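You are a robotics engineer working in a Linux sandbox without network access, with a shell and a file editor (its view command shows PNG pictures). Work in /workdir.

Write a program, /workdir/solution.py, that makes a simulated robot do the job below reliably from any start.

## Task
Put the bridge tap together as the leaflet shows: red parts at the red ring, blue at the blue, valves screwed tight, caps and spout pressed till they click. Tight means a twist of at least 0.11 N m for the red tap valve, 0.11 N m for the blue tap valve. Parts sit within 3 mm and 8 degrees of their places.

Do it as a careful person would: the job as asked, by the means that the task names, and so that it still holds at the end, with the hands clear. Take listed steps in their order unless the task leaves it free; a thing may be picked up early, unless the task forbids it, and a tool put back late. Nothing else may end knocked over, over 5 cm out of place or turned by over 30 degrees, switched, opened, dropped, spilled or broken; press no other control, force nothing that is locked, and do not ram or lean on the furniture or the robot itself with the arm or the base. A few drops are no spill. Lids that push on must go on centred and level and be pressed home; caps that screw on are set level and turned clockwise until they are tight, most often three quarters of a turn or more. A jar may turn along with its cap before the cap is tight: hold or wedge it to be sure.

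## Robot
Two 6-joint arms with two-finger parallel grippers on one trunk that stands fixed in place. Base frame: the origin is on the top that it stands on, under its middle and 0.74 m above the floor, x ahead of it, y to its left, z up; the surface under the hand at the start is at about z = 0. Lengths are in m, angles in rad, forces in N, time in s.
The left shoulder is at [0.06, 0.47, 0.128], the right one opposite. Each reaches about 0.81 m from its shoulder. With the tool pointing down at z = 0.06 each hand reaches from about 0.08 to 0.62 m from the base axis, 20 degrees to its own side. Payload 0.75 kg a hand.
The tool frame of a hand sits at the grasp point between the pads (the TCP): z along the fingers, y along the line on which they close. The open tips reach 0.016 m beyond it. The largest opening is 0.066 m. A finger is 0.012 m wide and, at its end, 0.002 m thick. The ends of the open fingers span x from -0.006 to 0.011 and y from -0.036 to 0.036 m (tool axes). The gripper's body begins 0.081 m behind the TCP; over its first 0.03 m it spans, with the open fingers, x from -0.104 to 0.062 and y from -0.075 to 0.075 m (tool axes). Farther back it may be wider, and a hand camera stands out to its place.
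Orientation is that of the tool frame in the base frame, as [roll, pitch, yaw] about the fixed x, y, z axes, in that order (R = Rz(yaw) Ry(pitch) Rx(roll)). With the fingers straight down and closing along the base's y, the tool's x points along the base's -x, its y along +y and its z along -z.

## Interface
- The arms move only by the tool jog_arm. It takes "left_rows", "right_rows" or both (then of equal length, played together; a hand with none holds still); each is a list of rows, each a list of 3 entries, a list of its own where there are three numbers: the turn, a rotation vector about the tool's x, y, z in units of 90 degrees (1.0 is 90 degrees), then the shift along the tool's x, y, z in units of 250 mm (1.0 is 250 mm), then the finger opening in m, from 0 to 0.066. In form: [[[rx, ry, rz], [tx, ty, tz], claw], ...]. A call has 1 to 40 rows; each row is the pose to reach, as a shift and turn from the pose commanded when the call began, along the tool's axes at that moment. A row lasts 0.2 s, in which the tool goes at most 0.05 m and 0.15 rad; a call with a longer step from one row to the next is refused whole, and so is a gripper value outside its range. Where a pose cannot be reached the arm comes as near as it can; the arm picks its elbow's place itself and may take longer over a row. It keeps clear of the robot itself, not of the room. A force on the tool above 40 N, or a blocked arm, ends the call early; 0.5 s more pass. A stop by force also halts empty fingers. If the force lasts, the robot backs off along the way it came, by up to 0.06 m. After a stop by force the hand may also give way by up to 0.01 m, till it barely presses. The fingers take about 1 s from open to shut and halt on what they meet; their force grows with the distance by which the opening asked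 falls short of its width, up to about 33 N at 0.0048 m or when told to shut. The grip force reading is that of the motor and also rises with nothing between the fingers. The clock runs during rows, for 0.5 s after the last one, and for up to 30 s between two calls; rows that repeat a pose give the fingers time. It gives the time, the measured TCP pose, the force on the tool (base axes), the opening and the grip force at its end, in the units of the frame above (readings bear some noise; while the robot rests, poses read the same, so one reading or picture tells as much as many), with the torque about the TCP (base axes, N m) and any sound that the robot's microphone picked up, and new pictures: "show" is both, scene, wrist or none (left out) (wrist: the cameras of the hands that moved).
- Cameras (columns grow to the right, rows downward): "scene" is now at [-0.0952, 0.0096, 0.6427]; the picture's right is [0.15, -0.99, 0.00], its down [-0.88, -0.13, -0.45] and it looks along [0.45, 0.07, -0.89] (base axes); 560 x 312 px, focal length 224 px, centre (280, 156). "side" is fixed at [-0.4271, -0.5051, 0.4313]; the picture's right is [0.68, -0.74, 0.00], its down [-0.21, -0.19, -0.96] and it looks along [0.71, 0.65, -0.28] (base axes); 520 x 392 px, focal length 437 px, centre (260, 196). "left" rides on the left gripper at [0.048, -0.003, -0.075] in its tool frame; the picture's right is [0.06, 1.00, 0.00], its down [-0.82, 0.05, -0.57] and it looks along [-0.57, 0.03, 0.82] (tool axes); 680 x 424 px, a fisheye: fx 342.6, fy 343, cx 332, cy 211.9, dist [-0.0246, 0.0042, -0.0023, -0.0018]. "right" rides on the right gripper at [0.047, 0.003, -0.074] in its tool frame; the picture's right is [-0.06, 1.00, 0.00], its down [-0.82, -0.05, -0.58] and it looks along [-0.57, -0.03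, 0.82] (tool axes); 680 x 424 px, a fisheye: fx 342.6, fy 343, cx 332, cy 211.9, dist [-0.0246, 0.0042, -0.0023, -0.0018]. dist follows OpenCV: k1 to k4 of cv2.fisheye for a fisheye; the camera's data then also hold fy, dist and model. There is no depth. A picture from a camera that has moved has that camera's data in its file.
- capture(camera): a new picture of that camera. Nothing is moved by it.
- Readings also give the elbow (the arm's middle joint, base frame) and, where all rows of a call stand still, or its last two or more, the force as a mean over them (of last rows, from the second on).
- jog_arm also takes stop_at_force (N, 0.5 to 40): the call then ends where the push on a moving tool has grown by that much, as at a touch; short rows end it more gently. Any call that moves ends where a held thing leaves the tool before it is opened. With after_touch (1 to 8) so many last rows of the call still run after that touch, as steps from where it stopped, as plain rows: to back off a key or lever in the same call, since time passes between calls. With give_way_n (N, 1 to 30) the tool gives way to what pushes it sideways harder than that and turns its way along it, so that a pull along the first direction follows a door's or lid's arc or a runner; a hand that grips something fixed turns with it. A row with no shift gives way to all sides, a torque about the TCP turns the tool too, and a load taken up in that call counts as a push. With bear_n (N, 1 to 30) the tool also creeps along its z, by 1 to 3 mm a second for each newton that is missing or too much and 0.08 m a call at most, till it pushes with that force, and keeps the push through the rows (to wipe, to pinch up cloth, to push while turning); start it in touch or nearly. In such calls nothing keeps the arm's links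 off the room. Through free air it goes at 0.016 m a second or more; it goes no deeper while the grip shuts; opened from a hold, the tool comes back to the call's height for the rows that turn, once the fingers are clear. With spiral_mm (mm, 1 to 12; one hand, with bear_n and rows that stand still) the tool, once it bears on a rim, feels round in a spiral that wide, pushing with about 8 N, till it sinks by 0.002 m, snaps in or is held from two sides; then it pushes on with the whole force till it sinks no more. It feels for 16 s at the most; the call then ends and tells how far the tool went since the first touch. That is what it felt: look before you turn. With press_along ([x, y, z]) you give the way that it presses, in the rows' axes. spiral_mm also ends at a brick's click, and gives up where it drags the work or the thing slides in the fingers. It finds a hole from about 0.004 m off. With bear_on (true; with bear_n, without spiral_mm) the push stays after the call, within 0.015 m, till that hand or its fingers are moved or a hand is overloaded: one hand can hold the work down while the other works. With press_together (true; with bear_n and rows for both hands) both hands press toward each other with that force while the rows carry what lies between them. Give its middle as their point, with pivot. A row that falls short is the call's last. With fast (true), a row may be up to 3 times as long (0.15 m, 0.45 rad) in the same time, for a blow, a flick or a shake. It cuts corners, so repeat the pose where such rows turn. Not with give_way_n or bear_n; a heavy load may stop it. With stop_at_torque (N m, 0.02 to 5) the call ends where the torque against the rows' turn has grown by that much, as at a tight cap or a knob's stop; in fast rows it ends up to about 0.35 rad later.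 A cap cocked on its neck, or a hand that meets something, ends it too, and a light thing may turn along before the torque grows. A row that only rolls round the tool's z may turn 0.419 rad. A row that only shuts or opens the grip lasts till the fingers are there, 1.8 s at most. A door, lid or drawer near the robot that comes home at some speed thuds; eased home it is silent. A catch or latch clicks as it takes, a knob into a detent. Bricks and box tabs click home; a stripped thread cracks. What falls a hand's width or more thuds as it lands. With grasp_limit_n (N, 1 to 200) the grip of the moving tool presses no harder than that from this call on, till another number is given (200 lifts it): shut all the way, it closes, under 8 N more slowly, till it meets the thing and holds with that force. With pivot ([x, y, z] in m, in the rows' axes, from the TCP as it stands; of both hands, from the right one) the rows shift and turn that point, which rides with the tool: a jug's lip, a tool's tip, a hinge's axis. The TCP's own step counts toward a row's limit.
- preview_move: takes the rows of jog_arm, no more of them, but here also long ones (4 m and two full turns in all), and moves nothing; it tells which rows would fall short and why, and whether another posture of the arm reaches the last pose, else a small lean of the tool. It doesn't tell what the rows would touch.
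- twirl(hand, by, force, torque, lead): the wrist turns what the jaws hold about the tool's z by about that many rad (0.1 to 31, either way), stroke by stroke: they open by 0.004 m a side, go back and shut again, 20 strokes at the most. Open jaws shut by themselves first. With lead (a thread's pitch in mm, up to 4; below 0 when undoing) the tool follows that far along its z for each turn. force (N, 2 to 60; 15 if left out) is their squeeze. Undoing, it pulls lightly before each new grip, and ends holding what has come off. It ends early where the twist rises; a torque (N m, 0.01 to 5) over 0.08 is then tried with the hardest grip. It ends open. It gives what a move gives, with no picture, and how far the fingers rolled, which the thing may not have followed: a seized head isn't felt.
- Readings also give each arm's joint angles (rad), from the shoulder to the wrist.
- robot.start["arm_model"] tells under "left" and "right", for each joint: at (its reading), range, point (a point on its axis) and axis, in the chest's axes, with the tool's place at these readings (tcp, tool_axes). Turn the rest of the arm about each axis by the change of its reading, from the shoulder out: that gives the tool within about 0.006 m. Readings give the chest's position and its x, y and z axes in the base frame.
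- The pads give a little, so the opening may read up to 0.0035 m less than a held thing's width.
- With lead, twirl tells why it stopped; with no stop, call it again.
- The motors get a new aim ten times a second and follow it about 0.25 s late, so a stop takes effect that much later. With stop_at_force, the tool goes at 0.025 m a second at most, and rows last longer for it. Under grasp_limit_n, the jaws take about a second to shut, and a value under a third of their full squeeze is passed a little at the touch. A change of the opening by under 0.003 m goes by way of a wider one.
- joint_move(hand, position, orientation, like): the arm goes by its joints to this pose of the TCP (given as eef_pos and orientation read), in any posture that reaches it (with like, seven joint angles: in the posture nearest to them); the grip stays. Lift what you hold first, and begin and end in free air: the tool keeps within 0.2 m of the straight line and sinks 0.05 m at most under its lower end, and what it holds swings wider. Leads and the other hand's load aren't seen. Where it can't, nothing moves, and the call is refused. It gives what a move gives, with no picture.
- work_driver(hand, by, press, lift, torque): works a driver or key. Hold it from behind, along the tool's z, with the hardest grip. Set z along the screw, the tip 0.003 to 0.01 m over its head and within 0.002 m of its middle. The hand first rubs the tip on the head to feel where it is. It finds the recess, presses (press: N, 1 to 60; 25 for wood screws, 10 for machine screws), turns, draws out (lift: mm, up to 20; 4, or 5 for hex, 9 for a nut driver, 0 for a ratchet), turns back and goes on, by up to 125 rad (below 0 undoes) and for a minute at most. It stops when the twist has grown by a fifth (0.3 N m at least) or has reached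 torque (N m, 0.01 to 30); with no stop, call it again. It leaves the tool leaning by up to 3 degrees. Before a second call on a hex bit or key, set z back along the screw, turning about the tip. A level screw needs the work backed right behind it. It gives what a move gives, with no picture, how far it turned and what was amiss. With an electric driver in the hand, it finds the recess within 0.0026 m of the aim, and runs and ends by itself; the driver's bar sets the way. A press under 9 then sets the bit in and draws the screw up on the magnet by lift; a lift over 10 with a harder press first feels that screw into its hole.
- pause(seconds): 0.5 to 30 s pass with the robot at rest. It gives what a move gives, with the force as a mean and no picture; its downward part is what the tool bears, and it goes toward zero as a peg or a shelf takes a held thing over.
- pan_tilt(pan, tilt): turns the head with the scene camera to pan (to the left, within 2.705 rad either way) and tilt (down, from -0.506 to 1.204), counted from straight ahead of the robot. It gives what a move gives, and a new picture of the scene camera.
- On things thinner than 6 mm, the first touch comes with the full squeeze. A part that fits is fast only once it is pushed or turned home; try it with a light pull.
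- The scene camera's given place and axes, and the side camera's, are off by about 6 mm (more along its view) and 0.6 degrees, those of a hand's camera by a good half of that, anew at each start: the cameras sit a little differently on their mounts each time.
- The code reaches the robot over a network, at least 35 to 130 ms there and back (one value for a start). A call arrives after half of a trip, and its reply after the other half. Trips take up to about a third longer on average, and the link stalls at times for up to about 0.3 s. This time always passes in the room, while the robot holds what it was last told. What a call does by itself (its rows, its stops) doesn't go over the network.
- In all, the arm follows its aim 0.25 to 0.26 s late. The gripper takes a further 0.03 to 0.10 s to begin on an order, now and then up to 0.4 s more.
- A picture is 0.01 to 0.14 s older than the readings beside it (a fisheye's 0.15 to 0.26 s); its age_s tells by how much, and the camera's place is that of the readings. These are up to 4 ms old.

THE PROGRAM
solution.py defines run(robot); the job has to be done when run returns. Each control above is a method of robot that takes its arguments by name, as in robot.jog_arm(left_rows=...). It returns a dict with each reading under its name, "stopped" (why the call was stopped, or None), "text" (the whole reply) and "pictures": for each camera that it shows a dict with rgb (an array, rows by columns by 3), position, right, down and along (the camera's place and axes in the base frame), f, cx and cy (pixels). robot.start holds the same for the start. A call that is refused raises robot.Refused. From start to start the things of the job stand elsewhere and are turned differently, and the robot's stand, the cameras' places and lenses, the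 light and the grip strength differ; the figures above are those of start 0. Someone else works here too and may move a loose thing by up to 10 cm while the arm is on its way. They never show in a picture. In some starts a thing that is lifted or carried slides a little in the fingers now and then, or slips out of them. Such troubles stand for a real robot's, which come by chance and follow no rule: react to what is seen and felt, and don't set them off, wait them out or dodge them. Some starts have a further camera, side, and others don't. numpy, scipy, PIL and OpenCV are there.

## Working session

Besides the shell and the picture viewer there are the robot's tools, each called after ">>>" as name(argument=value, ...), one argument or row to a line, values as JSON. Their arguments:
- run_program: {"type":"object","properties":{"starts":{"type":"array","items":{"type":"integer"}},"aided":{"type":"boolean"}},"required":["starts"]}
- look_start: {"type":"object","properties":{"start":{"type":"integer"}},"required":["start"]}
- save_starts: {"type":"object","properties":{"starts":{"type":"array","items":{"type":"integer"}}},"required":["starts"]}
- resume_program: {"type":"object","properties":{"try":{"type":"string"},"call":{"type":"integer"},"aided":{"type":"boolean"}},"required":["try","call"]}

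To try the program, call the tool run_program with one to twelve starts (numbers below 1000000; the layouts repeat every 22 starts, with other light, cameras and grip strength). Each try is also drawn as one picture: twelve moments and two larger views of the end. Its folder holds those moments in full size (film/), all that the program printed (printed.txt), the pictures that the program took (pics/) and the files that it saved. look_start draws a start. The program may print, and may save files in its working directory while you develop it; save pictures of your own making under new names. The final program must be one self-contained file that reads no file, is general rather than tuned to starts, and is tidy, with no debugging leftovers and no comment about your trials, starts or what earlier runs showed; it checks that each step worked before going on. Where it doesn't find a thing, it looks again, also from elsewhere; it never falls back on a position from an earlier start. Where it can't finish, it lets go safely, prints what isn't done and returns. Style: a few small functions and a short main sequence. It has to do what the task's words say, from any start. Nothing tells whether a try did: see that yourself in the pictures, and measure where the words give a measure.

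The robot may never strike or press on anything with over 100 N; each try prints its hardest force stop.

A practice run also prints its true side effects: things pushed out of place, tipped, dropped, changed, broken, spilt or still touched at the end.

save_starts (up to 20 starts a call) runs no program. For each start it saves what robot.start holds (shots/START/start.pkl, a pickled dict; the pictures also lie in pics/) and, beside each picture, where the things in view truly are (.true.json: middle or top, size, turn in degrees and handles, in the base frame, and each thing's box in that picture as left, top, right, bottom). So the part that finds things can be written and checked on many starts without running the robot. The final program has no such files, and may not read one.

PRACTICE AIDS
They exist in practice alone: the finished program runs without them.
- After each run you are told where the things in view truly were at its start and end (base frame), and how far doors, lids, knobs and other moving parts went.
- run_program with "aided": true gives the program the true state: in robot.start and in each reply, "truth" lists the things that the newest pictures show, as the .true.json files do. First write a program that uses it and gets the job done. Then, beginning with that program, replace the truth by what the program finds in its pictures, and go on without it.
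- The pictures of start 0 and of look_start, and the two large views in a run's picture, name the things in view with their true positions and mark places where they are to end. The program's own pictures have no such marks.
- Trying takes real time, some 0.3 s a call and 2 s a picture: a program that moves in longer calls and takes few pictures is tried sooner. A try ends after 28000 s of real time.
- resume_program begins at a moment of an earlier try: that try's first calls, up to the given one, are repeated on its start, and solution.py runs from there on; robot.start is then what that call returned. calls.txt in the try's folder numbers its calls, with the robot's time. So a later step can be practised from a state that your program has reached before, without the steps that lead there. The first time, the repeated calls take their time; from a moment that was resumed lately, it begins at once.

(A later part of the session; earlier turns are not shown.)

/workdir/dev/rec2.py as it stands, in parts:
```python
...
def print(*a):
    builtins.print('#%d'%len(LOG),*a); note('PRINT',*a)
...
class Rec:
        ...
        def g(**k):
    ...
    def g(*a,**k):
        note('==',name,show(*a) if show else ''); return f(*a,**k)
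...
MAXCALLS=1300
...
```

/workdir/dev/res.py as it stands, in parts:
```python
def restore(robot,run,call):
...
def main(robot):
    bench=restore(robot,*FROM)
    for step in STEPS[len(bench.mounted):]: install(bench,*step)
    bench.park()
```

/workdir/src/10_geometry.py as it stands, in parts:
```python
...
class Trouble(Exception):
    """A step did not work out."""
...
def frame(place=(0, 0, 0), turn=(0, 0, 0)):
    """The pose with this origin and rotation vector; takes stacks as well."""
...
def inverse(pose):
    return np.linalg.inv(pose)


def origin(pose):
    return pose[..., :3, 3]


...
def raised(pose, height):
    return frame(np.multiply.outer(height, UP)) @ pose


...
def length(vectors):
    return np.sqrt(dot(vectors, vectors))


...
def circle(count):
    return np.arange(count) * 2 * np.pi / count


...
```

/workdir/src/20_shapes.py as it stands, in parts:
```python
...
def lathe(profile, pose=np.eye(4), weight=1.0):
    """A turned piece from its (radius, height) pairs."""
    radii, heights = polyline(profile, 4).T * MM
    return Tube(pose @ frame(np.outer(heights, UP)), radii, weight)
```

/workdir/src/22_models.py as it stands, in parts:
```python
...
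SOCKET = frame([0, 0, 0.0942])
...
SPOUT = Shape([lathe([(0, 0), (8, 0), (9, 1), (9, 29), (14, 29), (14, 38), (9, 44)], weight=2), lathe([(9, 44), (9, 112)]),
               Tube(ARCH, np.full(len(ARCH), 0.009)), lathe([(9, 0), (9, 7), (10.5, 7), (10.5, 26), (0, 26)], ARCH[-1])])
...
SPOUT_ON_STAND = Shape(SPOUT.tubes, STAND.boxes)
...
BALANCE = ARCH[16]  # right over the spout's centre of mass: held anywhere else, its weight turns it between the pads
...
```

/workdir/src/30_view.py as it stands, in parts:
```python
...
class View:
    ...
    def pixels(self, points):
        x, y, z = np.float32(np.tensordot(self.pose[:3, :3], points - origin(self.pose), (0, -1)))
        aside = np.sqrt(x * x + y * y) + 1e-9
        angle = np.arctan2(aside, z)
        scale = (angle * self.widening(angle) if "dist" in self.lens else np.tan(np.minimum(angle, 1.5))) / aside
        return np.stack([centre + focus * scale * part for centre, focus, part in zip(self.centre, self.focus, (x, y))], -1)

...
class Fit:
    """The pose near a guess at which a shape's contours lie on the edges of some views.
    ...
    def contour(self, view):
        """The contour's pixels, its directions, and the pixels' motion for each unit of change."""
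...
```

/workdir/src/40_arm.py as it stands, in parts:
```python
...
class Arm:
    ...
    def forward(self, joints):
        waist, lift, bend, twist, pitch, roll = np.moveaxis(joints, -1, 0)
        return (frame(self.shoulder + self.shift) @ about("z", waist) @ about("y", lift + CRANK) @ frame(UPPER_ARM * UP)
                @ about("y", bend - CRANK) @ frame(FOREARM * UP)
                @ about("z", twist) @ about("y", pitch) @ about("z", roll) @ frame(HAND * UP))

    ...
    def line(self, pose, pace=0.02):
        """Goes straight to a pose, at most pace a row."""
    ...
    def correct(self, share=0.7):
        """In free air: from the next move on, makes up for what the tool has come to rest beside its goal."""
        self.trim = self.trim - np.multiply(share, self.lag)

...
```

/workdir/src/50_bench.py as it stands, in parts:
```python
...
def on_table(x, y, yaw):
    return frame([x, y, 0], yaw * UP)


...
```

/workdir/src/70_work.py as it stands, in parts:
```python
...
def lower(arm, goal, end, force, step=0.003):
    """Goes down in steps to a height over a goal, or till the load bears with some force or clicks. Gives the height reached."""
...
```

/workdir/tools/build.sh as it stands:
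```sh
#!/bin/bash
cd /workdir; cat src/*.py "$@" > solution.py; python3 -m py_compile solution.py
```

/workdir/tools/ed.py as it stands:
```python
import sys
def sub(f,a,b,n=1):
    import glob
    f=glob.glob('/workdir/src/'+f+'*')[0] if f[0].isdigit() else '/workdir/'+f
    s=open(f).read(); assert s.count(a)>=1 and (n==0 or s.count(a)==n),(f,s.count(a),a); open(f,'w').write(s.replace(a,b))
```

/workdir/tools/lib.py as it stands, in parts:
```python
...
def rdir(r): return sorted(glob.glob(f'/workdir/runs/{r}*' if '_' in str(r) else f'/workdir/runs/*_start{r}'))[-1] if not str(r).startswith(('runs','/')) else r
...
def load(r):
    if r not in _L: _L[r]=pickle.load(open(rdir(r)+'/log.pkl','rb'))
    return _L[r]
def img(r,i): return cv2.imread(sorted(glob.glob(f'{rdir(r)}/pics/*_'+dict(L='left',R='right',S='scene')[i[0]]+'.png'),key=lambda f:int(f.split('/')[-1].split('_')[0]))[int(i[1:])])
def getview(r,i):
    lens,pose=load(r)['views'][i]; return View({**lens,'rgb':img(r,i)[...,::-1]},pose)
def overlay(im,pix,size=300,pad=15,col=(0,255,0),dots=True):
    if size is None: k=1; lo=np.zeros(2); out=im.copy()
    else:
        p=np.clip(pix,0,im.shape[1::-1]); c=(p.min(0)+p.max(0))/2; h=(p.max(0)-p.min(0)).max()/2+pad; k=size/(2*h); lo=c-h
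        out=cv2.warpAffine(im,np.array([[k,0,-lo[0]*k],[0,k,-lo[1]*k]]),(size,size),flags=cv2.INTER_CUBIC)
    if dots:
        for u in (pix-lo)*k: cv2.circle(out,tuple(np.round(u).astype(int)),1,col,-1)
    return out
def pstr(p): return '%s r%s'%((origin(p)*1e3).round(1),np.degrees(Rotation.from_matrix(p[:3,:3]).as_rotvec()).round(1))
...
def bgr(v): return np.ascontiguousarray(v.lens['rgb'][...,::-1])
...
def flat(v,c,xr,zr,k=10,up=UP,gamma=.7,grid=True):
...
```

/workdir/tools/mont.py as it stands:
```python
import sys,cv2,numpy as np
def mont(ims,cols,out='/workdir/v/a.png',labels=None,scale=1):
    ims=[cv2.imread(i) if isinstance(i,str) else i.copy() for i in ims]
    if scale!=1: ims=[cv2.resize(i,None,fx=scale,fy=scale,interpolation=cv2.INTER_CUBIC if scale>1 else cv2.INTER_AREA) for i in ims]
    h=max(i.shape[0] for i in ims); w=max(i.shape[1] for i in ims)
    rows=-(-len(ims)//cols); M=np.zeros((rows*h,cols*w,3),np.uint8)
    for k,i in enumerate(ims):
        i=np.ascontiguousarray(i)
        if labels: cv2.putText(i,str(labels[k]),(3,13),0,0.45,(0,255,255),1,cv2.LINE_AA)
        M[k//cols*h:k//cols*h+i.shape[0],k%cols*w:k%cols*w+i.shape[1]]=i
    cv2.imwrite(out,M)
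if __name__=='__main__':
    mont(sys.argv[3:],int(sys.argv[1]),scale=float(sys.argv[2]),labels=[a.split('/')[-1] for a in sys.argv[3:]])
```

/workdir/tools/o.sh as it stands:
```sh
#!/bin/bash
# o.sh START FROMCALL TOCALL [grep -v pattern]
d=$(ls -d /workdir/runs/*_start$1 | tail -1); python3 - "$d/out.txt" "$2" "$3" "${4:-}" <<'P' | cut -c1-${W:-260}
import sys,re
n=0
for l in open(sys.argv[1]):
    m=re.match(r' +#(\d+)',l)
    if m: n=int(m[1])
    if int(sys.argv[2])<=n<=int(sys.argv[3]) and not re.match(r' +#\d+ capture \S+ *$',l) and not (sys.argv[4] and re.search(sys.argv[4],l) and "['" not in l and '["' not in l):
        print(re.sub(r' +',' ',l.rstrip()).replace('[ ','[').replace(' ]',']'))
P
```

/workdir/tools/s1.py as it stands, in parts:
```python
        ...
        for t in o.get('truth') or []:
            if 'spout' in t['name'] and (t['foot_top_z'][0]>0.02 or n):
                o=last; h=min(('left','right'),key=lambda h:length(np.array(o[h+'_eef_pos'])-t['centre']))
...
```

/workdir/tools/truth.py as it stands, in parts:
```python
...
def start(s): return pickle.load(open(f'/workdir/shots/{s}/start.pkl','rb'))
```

View /workdir/v/a.png

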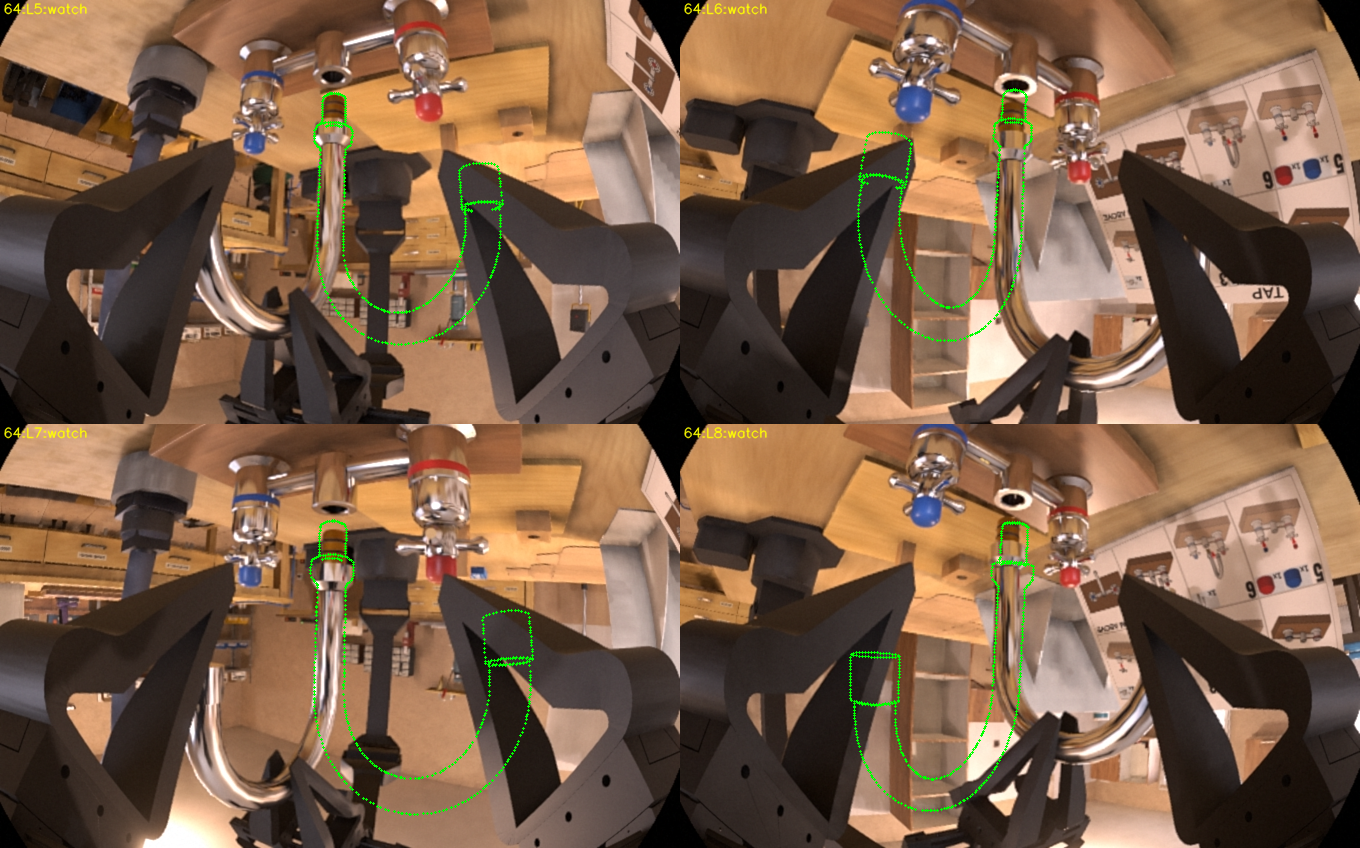

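```bash
cd /workdir/tools; ls ../runs/025_start64/pics | head -4; python3 - <<'E'
s=open('lib.py').read()
a=s.index('def img('); b=s.index('def getview')
s=s[:a]+'''def img(r,i):
    F=sorted(glob.glob(f'{rdir(r)}/pics/*_'+dict(L='left',R='right',S='scene')[i[0]]+'.png'),key=lambda f:int(f.split('/')[-1].split('_')[0]))
    return cv2.imread([f for f in F if '/000_' not in f][int(i[1:])-1])
'''+s[b:]
open('lib.py','w').write(s)
E
cat > s2.py <<'E'
from lib import *
r=sys.argv[1]; L=load(r); out=[]
for i in sys.argv[2:]:
    f=[f for f in L['fits'] if i in f['ids'] and f['label'].startswith('watch')][0]; g=[f for f in L['fits'] if i in f['ids'] and f['label'].endswith('tap')][-1]
    v=getview(r,i); v.pose=f['cams'][f['ids'].index(i)]; c=v.pixels(origin(raised(SOCKET,.012))[None])[0]
    k=3; lo=c-(62,85); im=cv2.warpAffine(img(r,i),np.array([[k,0,-lo[0]*k],[0,k,-lo[1]*k]]),(375,510),flags=cv2.INTER_CUBIC)
    for P,col in ((f['pix'][f['ids'].index(i)],(0,255,0)),(g['pix'][0],(255,255,0))):
        for u in (P-lo)*k: cv2.circle(im,tuple(np.round(u).astype(int)),1,col,-1)
    out.append(im)
mont(out,4,labels=sys.argv[2:],scale=1)
E
python3 s2.py 64 L5 L6 L7 L8 L9 L10 L19 L20
```

```text
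461_right.json
461_right.png
464_right.json
464_right.png
```

View /workdir/v/a.png

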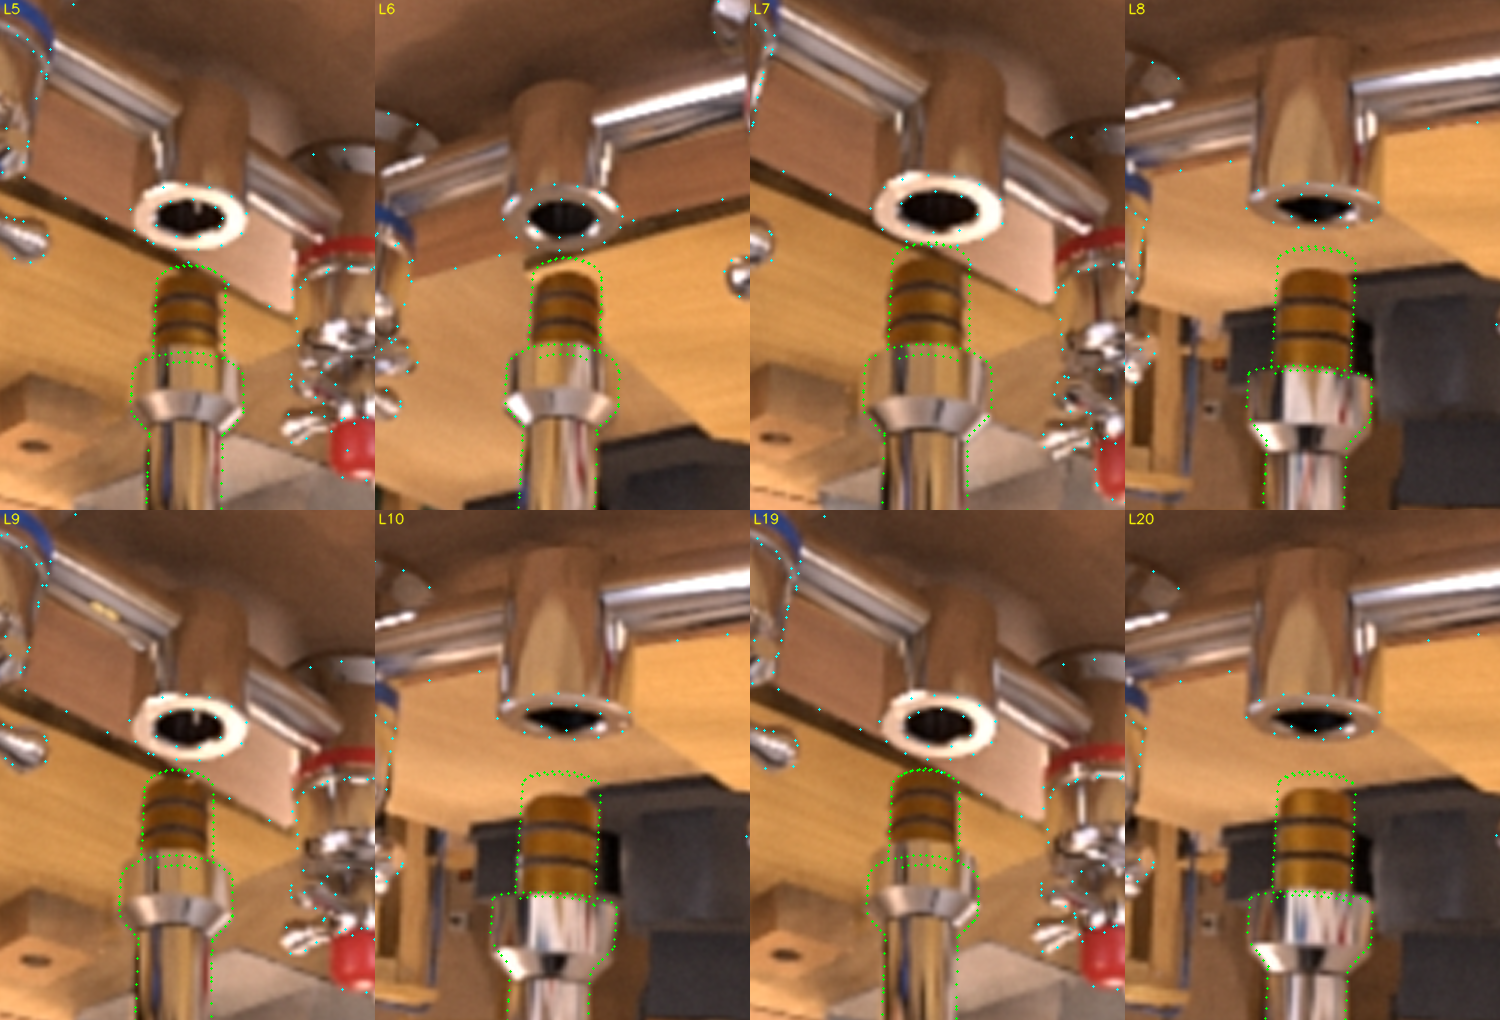

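```bash
cd /workdir/tools; cat > s3.py <<'E'
from lib import *
r=sys.argv[1]; L=load(r); out=[]
for i in sys.argv[2:]:
    f=[f for f in L['fits'] if i in f['ids'] and f['label'].startswith('watch')][0]
    v=getview(r,i); v.pose=f['cams'][f['ids'].index(i)]; t=[t for t in L['log'][v.lens['call']][2]['truth'] if 'spout' in t['name']][0]
    c=origin(f['pose']).copy(); c[2]=t['foot_top_z'][0]; print(i,c*1e3,origin(v.pose)*1e3,t['foot_top_z'])
    out.append(flat(v,c,(-22,22),(-28,56),k=8))
mont(out,4,labels=sys.argv[2:],scale=1)
E
python3 s3.py 64 L8 L10 L20 L19; W=170 ./o.sh 64 102 124 'views_of_tap| l 2[0-9] |fit'
```

```text
L8 [ -0.26   1.48 107.  ] [-114.02 -199.76  175.85] [0.107, 0.286]
L10 [  0.67   0.87 111.  ] [-113.05 -199.73  176.35] [0.111, 0.289]
L20 [  0.3    3.35 111.  ] [-113.17 -199.51  176.77] [0.111, 0.287]
L19 [  0.3    3.35 110.  ] [ 159.96 -171.38  254.93] [0.11, 0.286]
 #102 t1235 r 5 [227.4 2.1 282.6] lag [0.1 0.2 1.9] F [-1. -0.6 -8.4] Tz -0.06 w14.4
 #103 t1236 r 5 [227.5 1.9 272.4] lag [0.1 0. 1.8] F [4.6 11.9 3.] Tz 0.02 w14.4
== watch
 #108 t1259 r 5 [225.8 1.6 266.5] lag [-0.1 -1.1 2.5] F [5.5 14. 3.7] Tz 0.02 w14.4
 #109 t1260 r 5 [226.6 2.6 265.1] lag [0.7 -0. 4.1] F [3.5 8. 2.9] Tz 0.0 w14.4
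 #110 t1262 r 4 [226.1 2.4 261.6] lag [0.3 -0.2 3.6] F [4.5 11.6 3.6] Tz 0.06 w14.4
 #111 t1263 r 5 [225.8 2.5 257.9] lag [-0. -0.1 2.9] F [5.5 11.2 3.1] Tz 0.06 w14.4
 #112 t1265 r 4 [225.6 2.7 255.9] lag [-0.2 0.1 3.9] F [6.1 11.7 4.] Tz 0.06 w14.4
 #113 t1266 r 4 [225.8 2.5 251.9] lag [-0.1 -0.1 2.9] F [5.2 11. 3.1] Tz 0.05 w14.4
 #114 t1268 r 5 [225.6 2.4 247.7] lag [-0.3 -0.3 2.7] F [5.1 10.9 3.6] Tz 0.04 w14.4
== watch
 #120 t1290 r 5 [225.2 2.3 247.] lag [-0.7 -0.4 6.] F [2.2 5.4 3.2] Tz 0.07 w14.4
 #121 t1292 r 5 [225.1 1.9 241.4] lag [-0.7 -0.7 4.4] F [3.1 6. 3.9] Tz 0.06 w14.4
 #122 t1294 r 5 [225.1 2. 239.8] lag [-0.7 -0.6 6.8] F [0.9 1.3 4.7] Tz 0.05 w14.4
 #123 t1295 r 5 [225.1 2.1 234.4] lag [-0.8 -0.5 5.4] F [-0.9 -2.3 2.2] Tz 0.04 w14.4
 #124 t1297 r 5 [227.3 5.5 231.9] lag [1.4 2.9 6.9] F [-1.3 -2.2 -0.1] Tz -0.04 w14.4 ['heard: snap']
```

View /workdir/v/a.png

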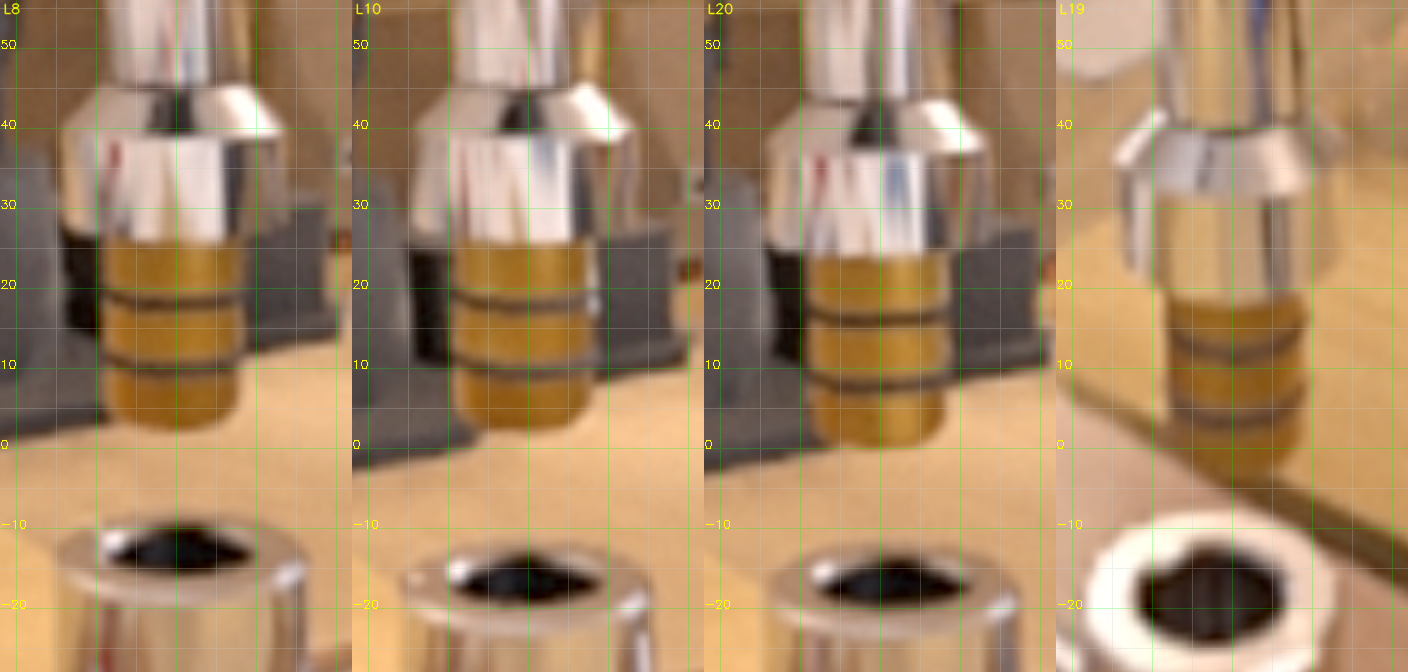

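```bash
cd /workdir/tools; cat > s4.py <<'E'
from lib import *
r=sys.argv[1]; L=load(r); log=L['log']; B=on_table(*L['keep']['state'][18:])
F={}
for f in L['fits']:
    if f['label'].startswith('watch'): F.setdefault(tuple(f['ids']),f)
for ids,f in F.items():
    h='right' if ids[0][0]=='L' else 'left'
    rp=lambda o:inverse(B)@frame(o[h+'_eef_pos'],Rotation.from_euler('xyz',o[h+'_orientation']).as_rotvec())
    c=L['views'][ids[-1]][0]['call']; held=inverse(rp(log[c-1][2]))@f['pose']; s=''
    for n in range(c+1,min(c+12,len(log))):
        if h+'_rows' not in log[n][1]: break
        s+=' (%.1f %.1f %.0f)'%tuple(origin(rp(log[n][2])@held)*1e3)
    print(*ids,(origin(f['pose'])*1e3).round(1),s)
E
python3 s4.py 64
```

```text
L1 L2 [ -1.9   0.4 113.3]  (0.7 2.0 103) (0.4 2.4 101) (0.3 2.4 98) (0.5 2.6 95) (-0.3 2.9 92) (-0.5 2.4 91) (-0.4 0.8 91)
L3 L4 [-0.3  2.  91.3]  (-1.1 -0.6 111)
L5 L6 [ -2.2   1.  112.6]  (-0.5 2.6 100) (0.3 1.9 98) (0.7 3.0 96) (0.6 3.0 92) (0.6 1.3 91) (0.2 -0.5 91) (-0.2 0.3 107)
L7 L8 [ -0.3   1.5 106.6]  (1.1 2.8 99) (1.5 3.3 98) (1.7 3.8 95) (1.5 3.0 92) (1.6 2.7 90) (1.3 1.4 90) (1.4 -0.3 90) (1.2 -0.2 90) (1.0 0.7 108)
L9 L10 [  0.7   0.9 111.1]  (-0.1 3.8 101) (-0.3 4.3 97) (-0.7 3.7 95) (-0.5 3.9 92) (-0.2 3.3 92) (-0.5 1.5 92) (-0.6 -0.8 91) (-0.2 1.5 108)
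L11 L12 [ -0.3   3.9 110.3]  (1.7 5.6 100) (1.9 6.0 99) (1.7 6.7 95) (1.8 6.1 93) (1.9 5.1 92) (1.7 3.9 92) (1.5 1.9 92) (1.0 2.3 108)
L13 L14 [  0.    5.  110.4]  (0.6 3.2 101) (1.3 2.5 99) (1.3 2.7 96) (1.3 3.1 93) (0.9 1.5 93) (1.2 0.4 92) (1.1 -2.4 92) (2.4 0.8 109)
L15 L16 [  1.9   3.8 110.1]  (0.8 5.1 100) (0.8 5.2 100) (-0.3 4.2 98) (-0.5 3.8 96) (-0.3 3.5 93) (-0.2 2.8 93) (-0.4 0.3 92) (-1.3 2.4 112)
L17 L18 [ -1.1   4.  113.3]  (0.4 3.0 117) (0.7 3.4 107)
L19 L20 [  0.3   3.3 110.1]  (1.1 2.5 102) (0.1 0.8 101) (0.4 1.2 97) (0.8 1.3 94) (0.3 0.8 92) (0.0 1.0 88) (0.4 1.2 83)
L21 L22 [-0.4  4.2 86.1] 
```

```bash
cd /workdir/tools; python3 - <<'E'
from ed import sub
sub('22',"[(0, 0), (8, 0), (9, 1), (9, 29), (14, 29), (14, 38), (9, 44)], weight=2), lathe([(9, 44), (9, 112)])","[(0, 0), (7, 0), (8.5, 1.5), (8.5, 25), (14, 25), (14, 37), (9, 42)], weight=2), lathe([(9, 42), (9, 112)])")
sub('22',"[(10, 29), (9.5, 29), (9.5, 28)]","[(10, 25), (9.5, 25), (9.5, 24)]")
sub('22',"(20, 20, 29)","(20, 20, 25)")
sub('22',"width=18, hold=BALANCE","width=16, hold=BALANCE")
sub('40','''        return origin(self.pose) - origin(self.forward(self.goal))
''','''        return self.miss(self.forward(self.goal))

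    def miss(self, goal):
        """How far the tool, or else the foot of its load, is off where a pose of the tool would have it."""
        return origin((self.pose - goal) @ (self.load.pose if self.load else np.eye(4)))
''')
sub('70','''        arm.line(raised(goal, kind.entry + 0.007), 0.006)
        arm.correct(0.6)
        height = lower(arm, goal, kind.entry - 0.012, 8)
        chances *= 1 - 0.8 * np.exp(-(length(offsets - origin(arm.pose - seated) * (1, 1, 0)) / 0.0016) ** 4)
''','''        for gap in (0.011, 0.007):
            arm.line(raised(goal, kind.entry + gap), 0.006)
            arm.correct(0.6)
        height = lower(arm, goal, kind.entry - 0.015, 8)
        chances *= 1 - 0.8 * np.exp(-(length(offsets - arm.miss(seated) * (1, 1, 0)) / 0.0016) ** 4)
''')
sub('70','''    if fit.quality < 0.15:
        raise Trouble("the spout''','''    if fit.quality < 0.28:
        raise Trouble("the spout''')
E
cat > s5.py <<'E'
from lib import *
out=[]
for r in sys.argv[1:]:
    L=load(r); f=[f for f in L['fits'] if f['label']=='measure_fixture SPOUT_ON_STAND'][0]
    V=[getview(r,i) for i in f['ids']]; g=Fit(V,SPOUT_ON_STAND,f['guess'],(10,10,5,.7,.7,2)); h=Fit(V,SPOUT,g.pose,(1,1,1,.5,.5,2)); print(r,f['q'],g.quality,h.quality,pstr(f['pose']),pstr(g.pose),pstr(h.pose))
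    out+=[overlay(bgr(v),g.contour(v)[0],380) for v in V[:1]]
mont(out,4,scale=1)
E
python3 s5.py 023_start44 023_start45 023_start47 023_start64
```

```text
023_start44 0.4568411161273338 0.4521017713966943 0.4698251727249325 [ 384.7 -284.3   14.3] r[  0.3  -0.1 -86.2] [ 385.1 -284.4   14.4] r[  0.3  -0.2 -86.2] [ 385.3 -284.5   14.6] r[  0.4  -0.6 -85.7]
023_start45 0.41158351860394493 0.41649477180881483 0.41708408797242785 [ 383.6 -385.2   10.2] r[  -0.3   -0.4 -101.7] [ 384.2 -385.5   10.3] r[  -0.2   -0.5 -101.7] [ 384.7 -385.4   10.4] r[   0.    -0.7 -101.8]
023_start47 0.36105452182607584 0.3712219071536139 0.4014253108048442 [ 349.1 -257.7   13.4] r[ -0.4  -0.5 -83.6] [ 349.5 -257.5   13.5] r[ -0.2  -0.5 -83.4] [ 349.4 -258.1   13.9] r[ -0.   -0.8 -83.1]
023_start64 0.4201558746117442 0.41574902239350814 0.42267793230311945 [ 356.  -340.5   13.3] r[  0.4  -0.2 -92.5] [ 356.7 -340.8   13.4] r[  0.6  -0.3 -92.6] [ 357.2 -340.9   13.4] r[  0.5  -0.7 -92.3]
```

View /workdir/v/a.png

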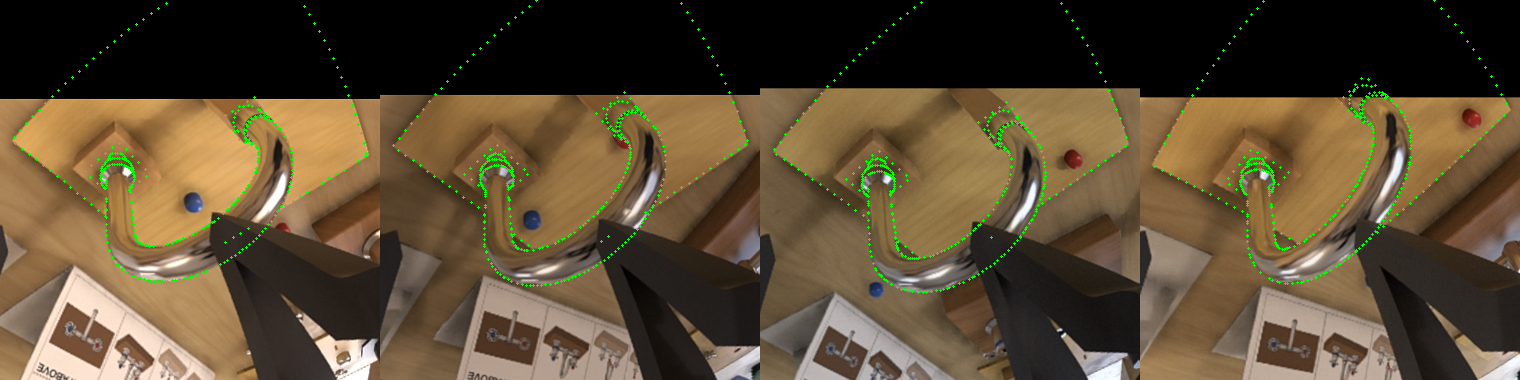

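```bash
cd /workdir; python3 - <<'E'
s=open('dev/res.py').read()
s=s.replace("bench=restore(robot,*FROM)","""def gap(F):
        log=pickle.load(open('/workdir/runs/'+F[0]+'/log.pkl','rb'))['log']; o=[o for _,_,o in log[:F[1]+1] if 'left_eef_pos' in o][-1]
        return sum(length(np.subtract(o[k],robot.start[k])) for k in('left_eef_pos','right_eef_pos'))
    bench=restore(robot,*min(FROM,key=gap))""")
open('dev/res.py','w').write(s)
E
cat > dev/x24.py <<'E'
FROM=[('023_start64',412),('023_start44',392),('023_start45',383),('023_start47',380)]; MAXCALLS=150
E
tools/build.sh dev/rec2.py dev/res.py dev/x24.py
```

```text
(no output)
```

>>> resume_program(
  try="023_start44",
  call=392,
  aided=true,
)

```text
start 44: the program ran to its end; ended at 1216 s after 103 calls; force stops 0; side effects: none; picture: runs/026_start44/film.png
truly, at the start (base frame, m): bridge tap body middle [0.146, 0.053, 0.047], turned -87.0 degrees; valve shroud middle [0.224, 0.405, 0.022], turned -171.0 degrees; cross head middle [0.395, 0.165, 0.01], turned -121.0 degrees; valve shroud middle [0.309, 0.101, 0.013], turned 78.0 degrees; cross head middle [0.239, 0.546, 0.01], turned 67.0 degrees; red tap valve middle [0.463, 0.338, 0.05], turned 130.0 degrees; red index cap middle [0.273, -0.093, 0.008], turned 113.0 degrees; blue tap valve middle [0.324, 0.258, 0.05], turned 72.0 degrees; blue index cap middle [0.346, -0.204, 0.017], turned 106.0 degrees; swan neck spout middle [0.325, -0.292, 0.102], turned -87.0 degrees; bridge tap parts board middle [0.325, 0.375, 0.021], turned -90.0 degrees; bridge tap parts board middle [0.281, -0.254, 0.05], turned -87.0 degrees; bridge tap leaflet middle [0.607, 0.0, 0.133], turned -90.0 degrees
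truly, at the end (base frame, m): bridge tap body middle [0.145, 0.054, 0.047], turned -87.0 degrees; valve shroud middle [0.141, 0.129, 0.099], turned 164.0 degrees; cross head middle [0.149, -0.021, 0.122], turned -177.0 degrees; valve shroud middle [0.149, -0.021, 0.099], turned 70.0 degrees; cross head middle [0.141, 0.129, 0.122], turned 3.0 degrees; red tap valve middle [0.141, 0.129, 0.099], turned 132.0 degrees; red index cap middle [0.141, 0.129, 0.14], turned 117.0 degrees; blue tap valve middle [0.149, -0.021, 0.099], turned 55.0 degrees; blue index cap middle [0.149, -0.021, 0.14], turned 96.0 degrees; swan neck spout middle [0.092, 0.051, 0.157], turned -87.0 degrees; bridge tap parts board middle [0.325, 0.375, 0.021], turned -90.0 degrees; brown spares box left lid wing middle [0.439, -0.609, 0.002], turned to 0.0 degrees (shut 90.0, open 0.0); bridge tap parts board middle [0.281, -0.254, 0.05], turned -87.0 degrees; brown spares box tuck flap middle [0.56, -0.518, 0.002], turned to -0.0 degrees (shut 90.0, open 0.0); brown spares box left back ear middle [0.425, -0.708, 0.002], turned to 0.0 degrees (shut 90.0, open 0.0); brown spares box lid middle [0.56, -0.611, 0.002], turned to -0.0 degrees (shut 90.0, open 0.0)
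truly, parts that move: brown spares box left lid wing turns from 90 (shut) to 0 (open) degrees: 0 at the start, 0 to 0 on the way, 0 at the end; brown spares box tuck flap turns from 90 (shut) to 0 (open) degrees: -0 at the start, -0 to -0 on the way, -0 at the end; brown spares box lid turns from 90 (shut) to 0 (open) degrees: -0 at the start, -0 to -0 on the way, -0 at the end; brown spares box left inner wall turns from 90 (shut) to 0 (open) degrees: 0 at the start, 0 to 0 on the way, 0 at the end; brown spares box left back ear turns from 90 (shut) to 0 (open) degrees: 0 at the start, 0 to 0 on the way, 0 at the end
```

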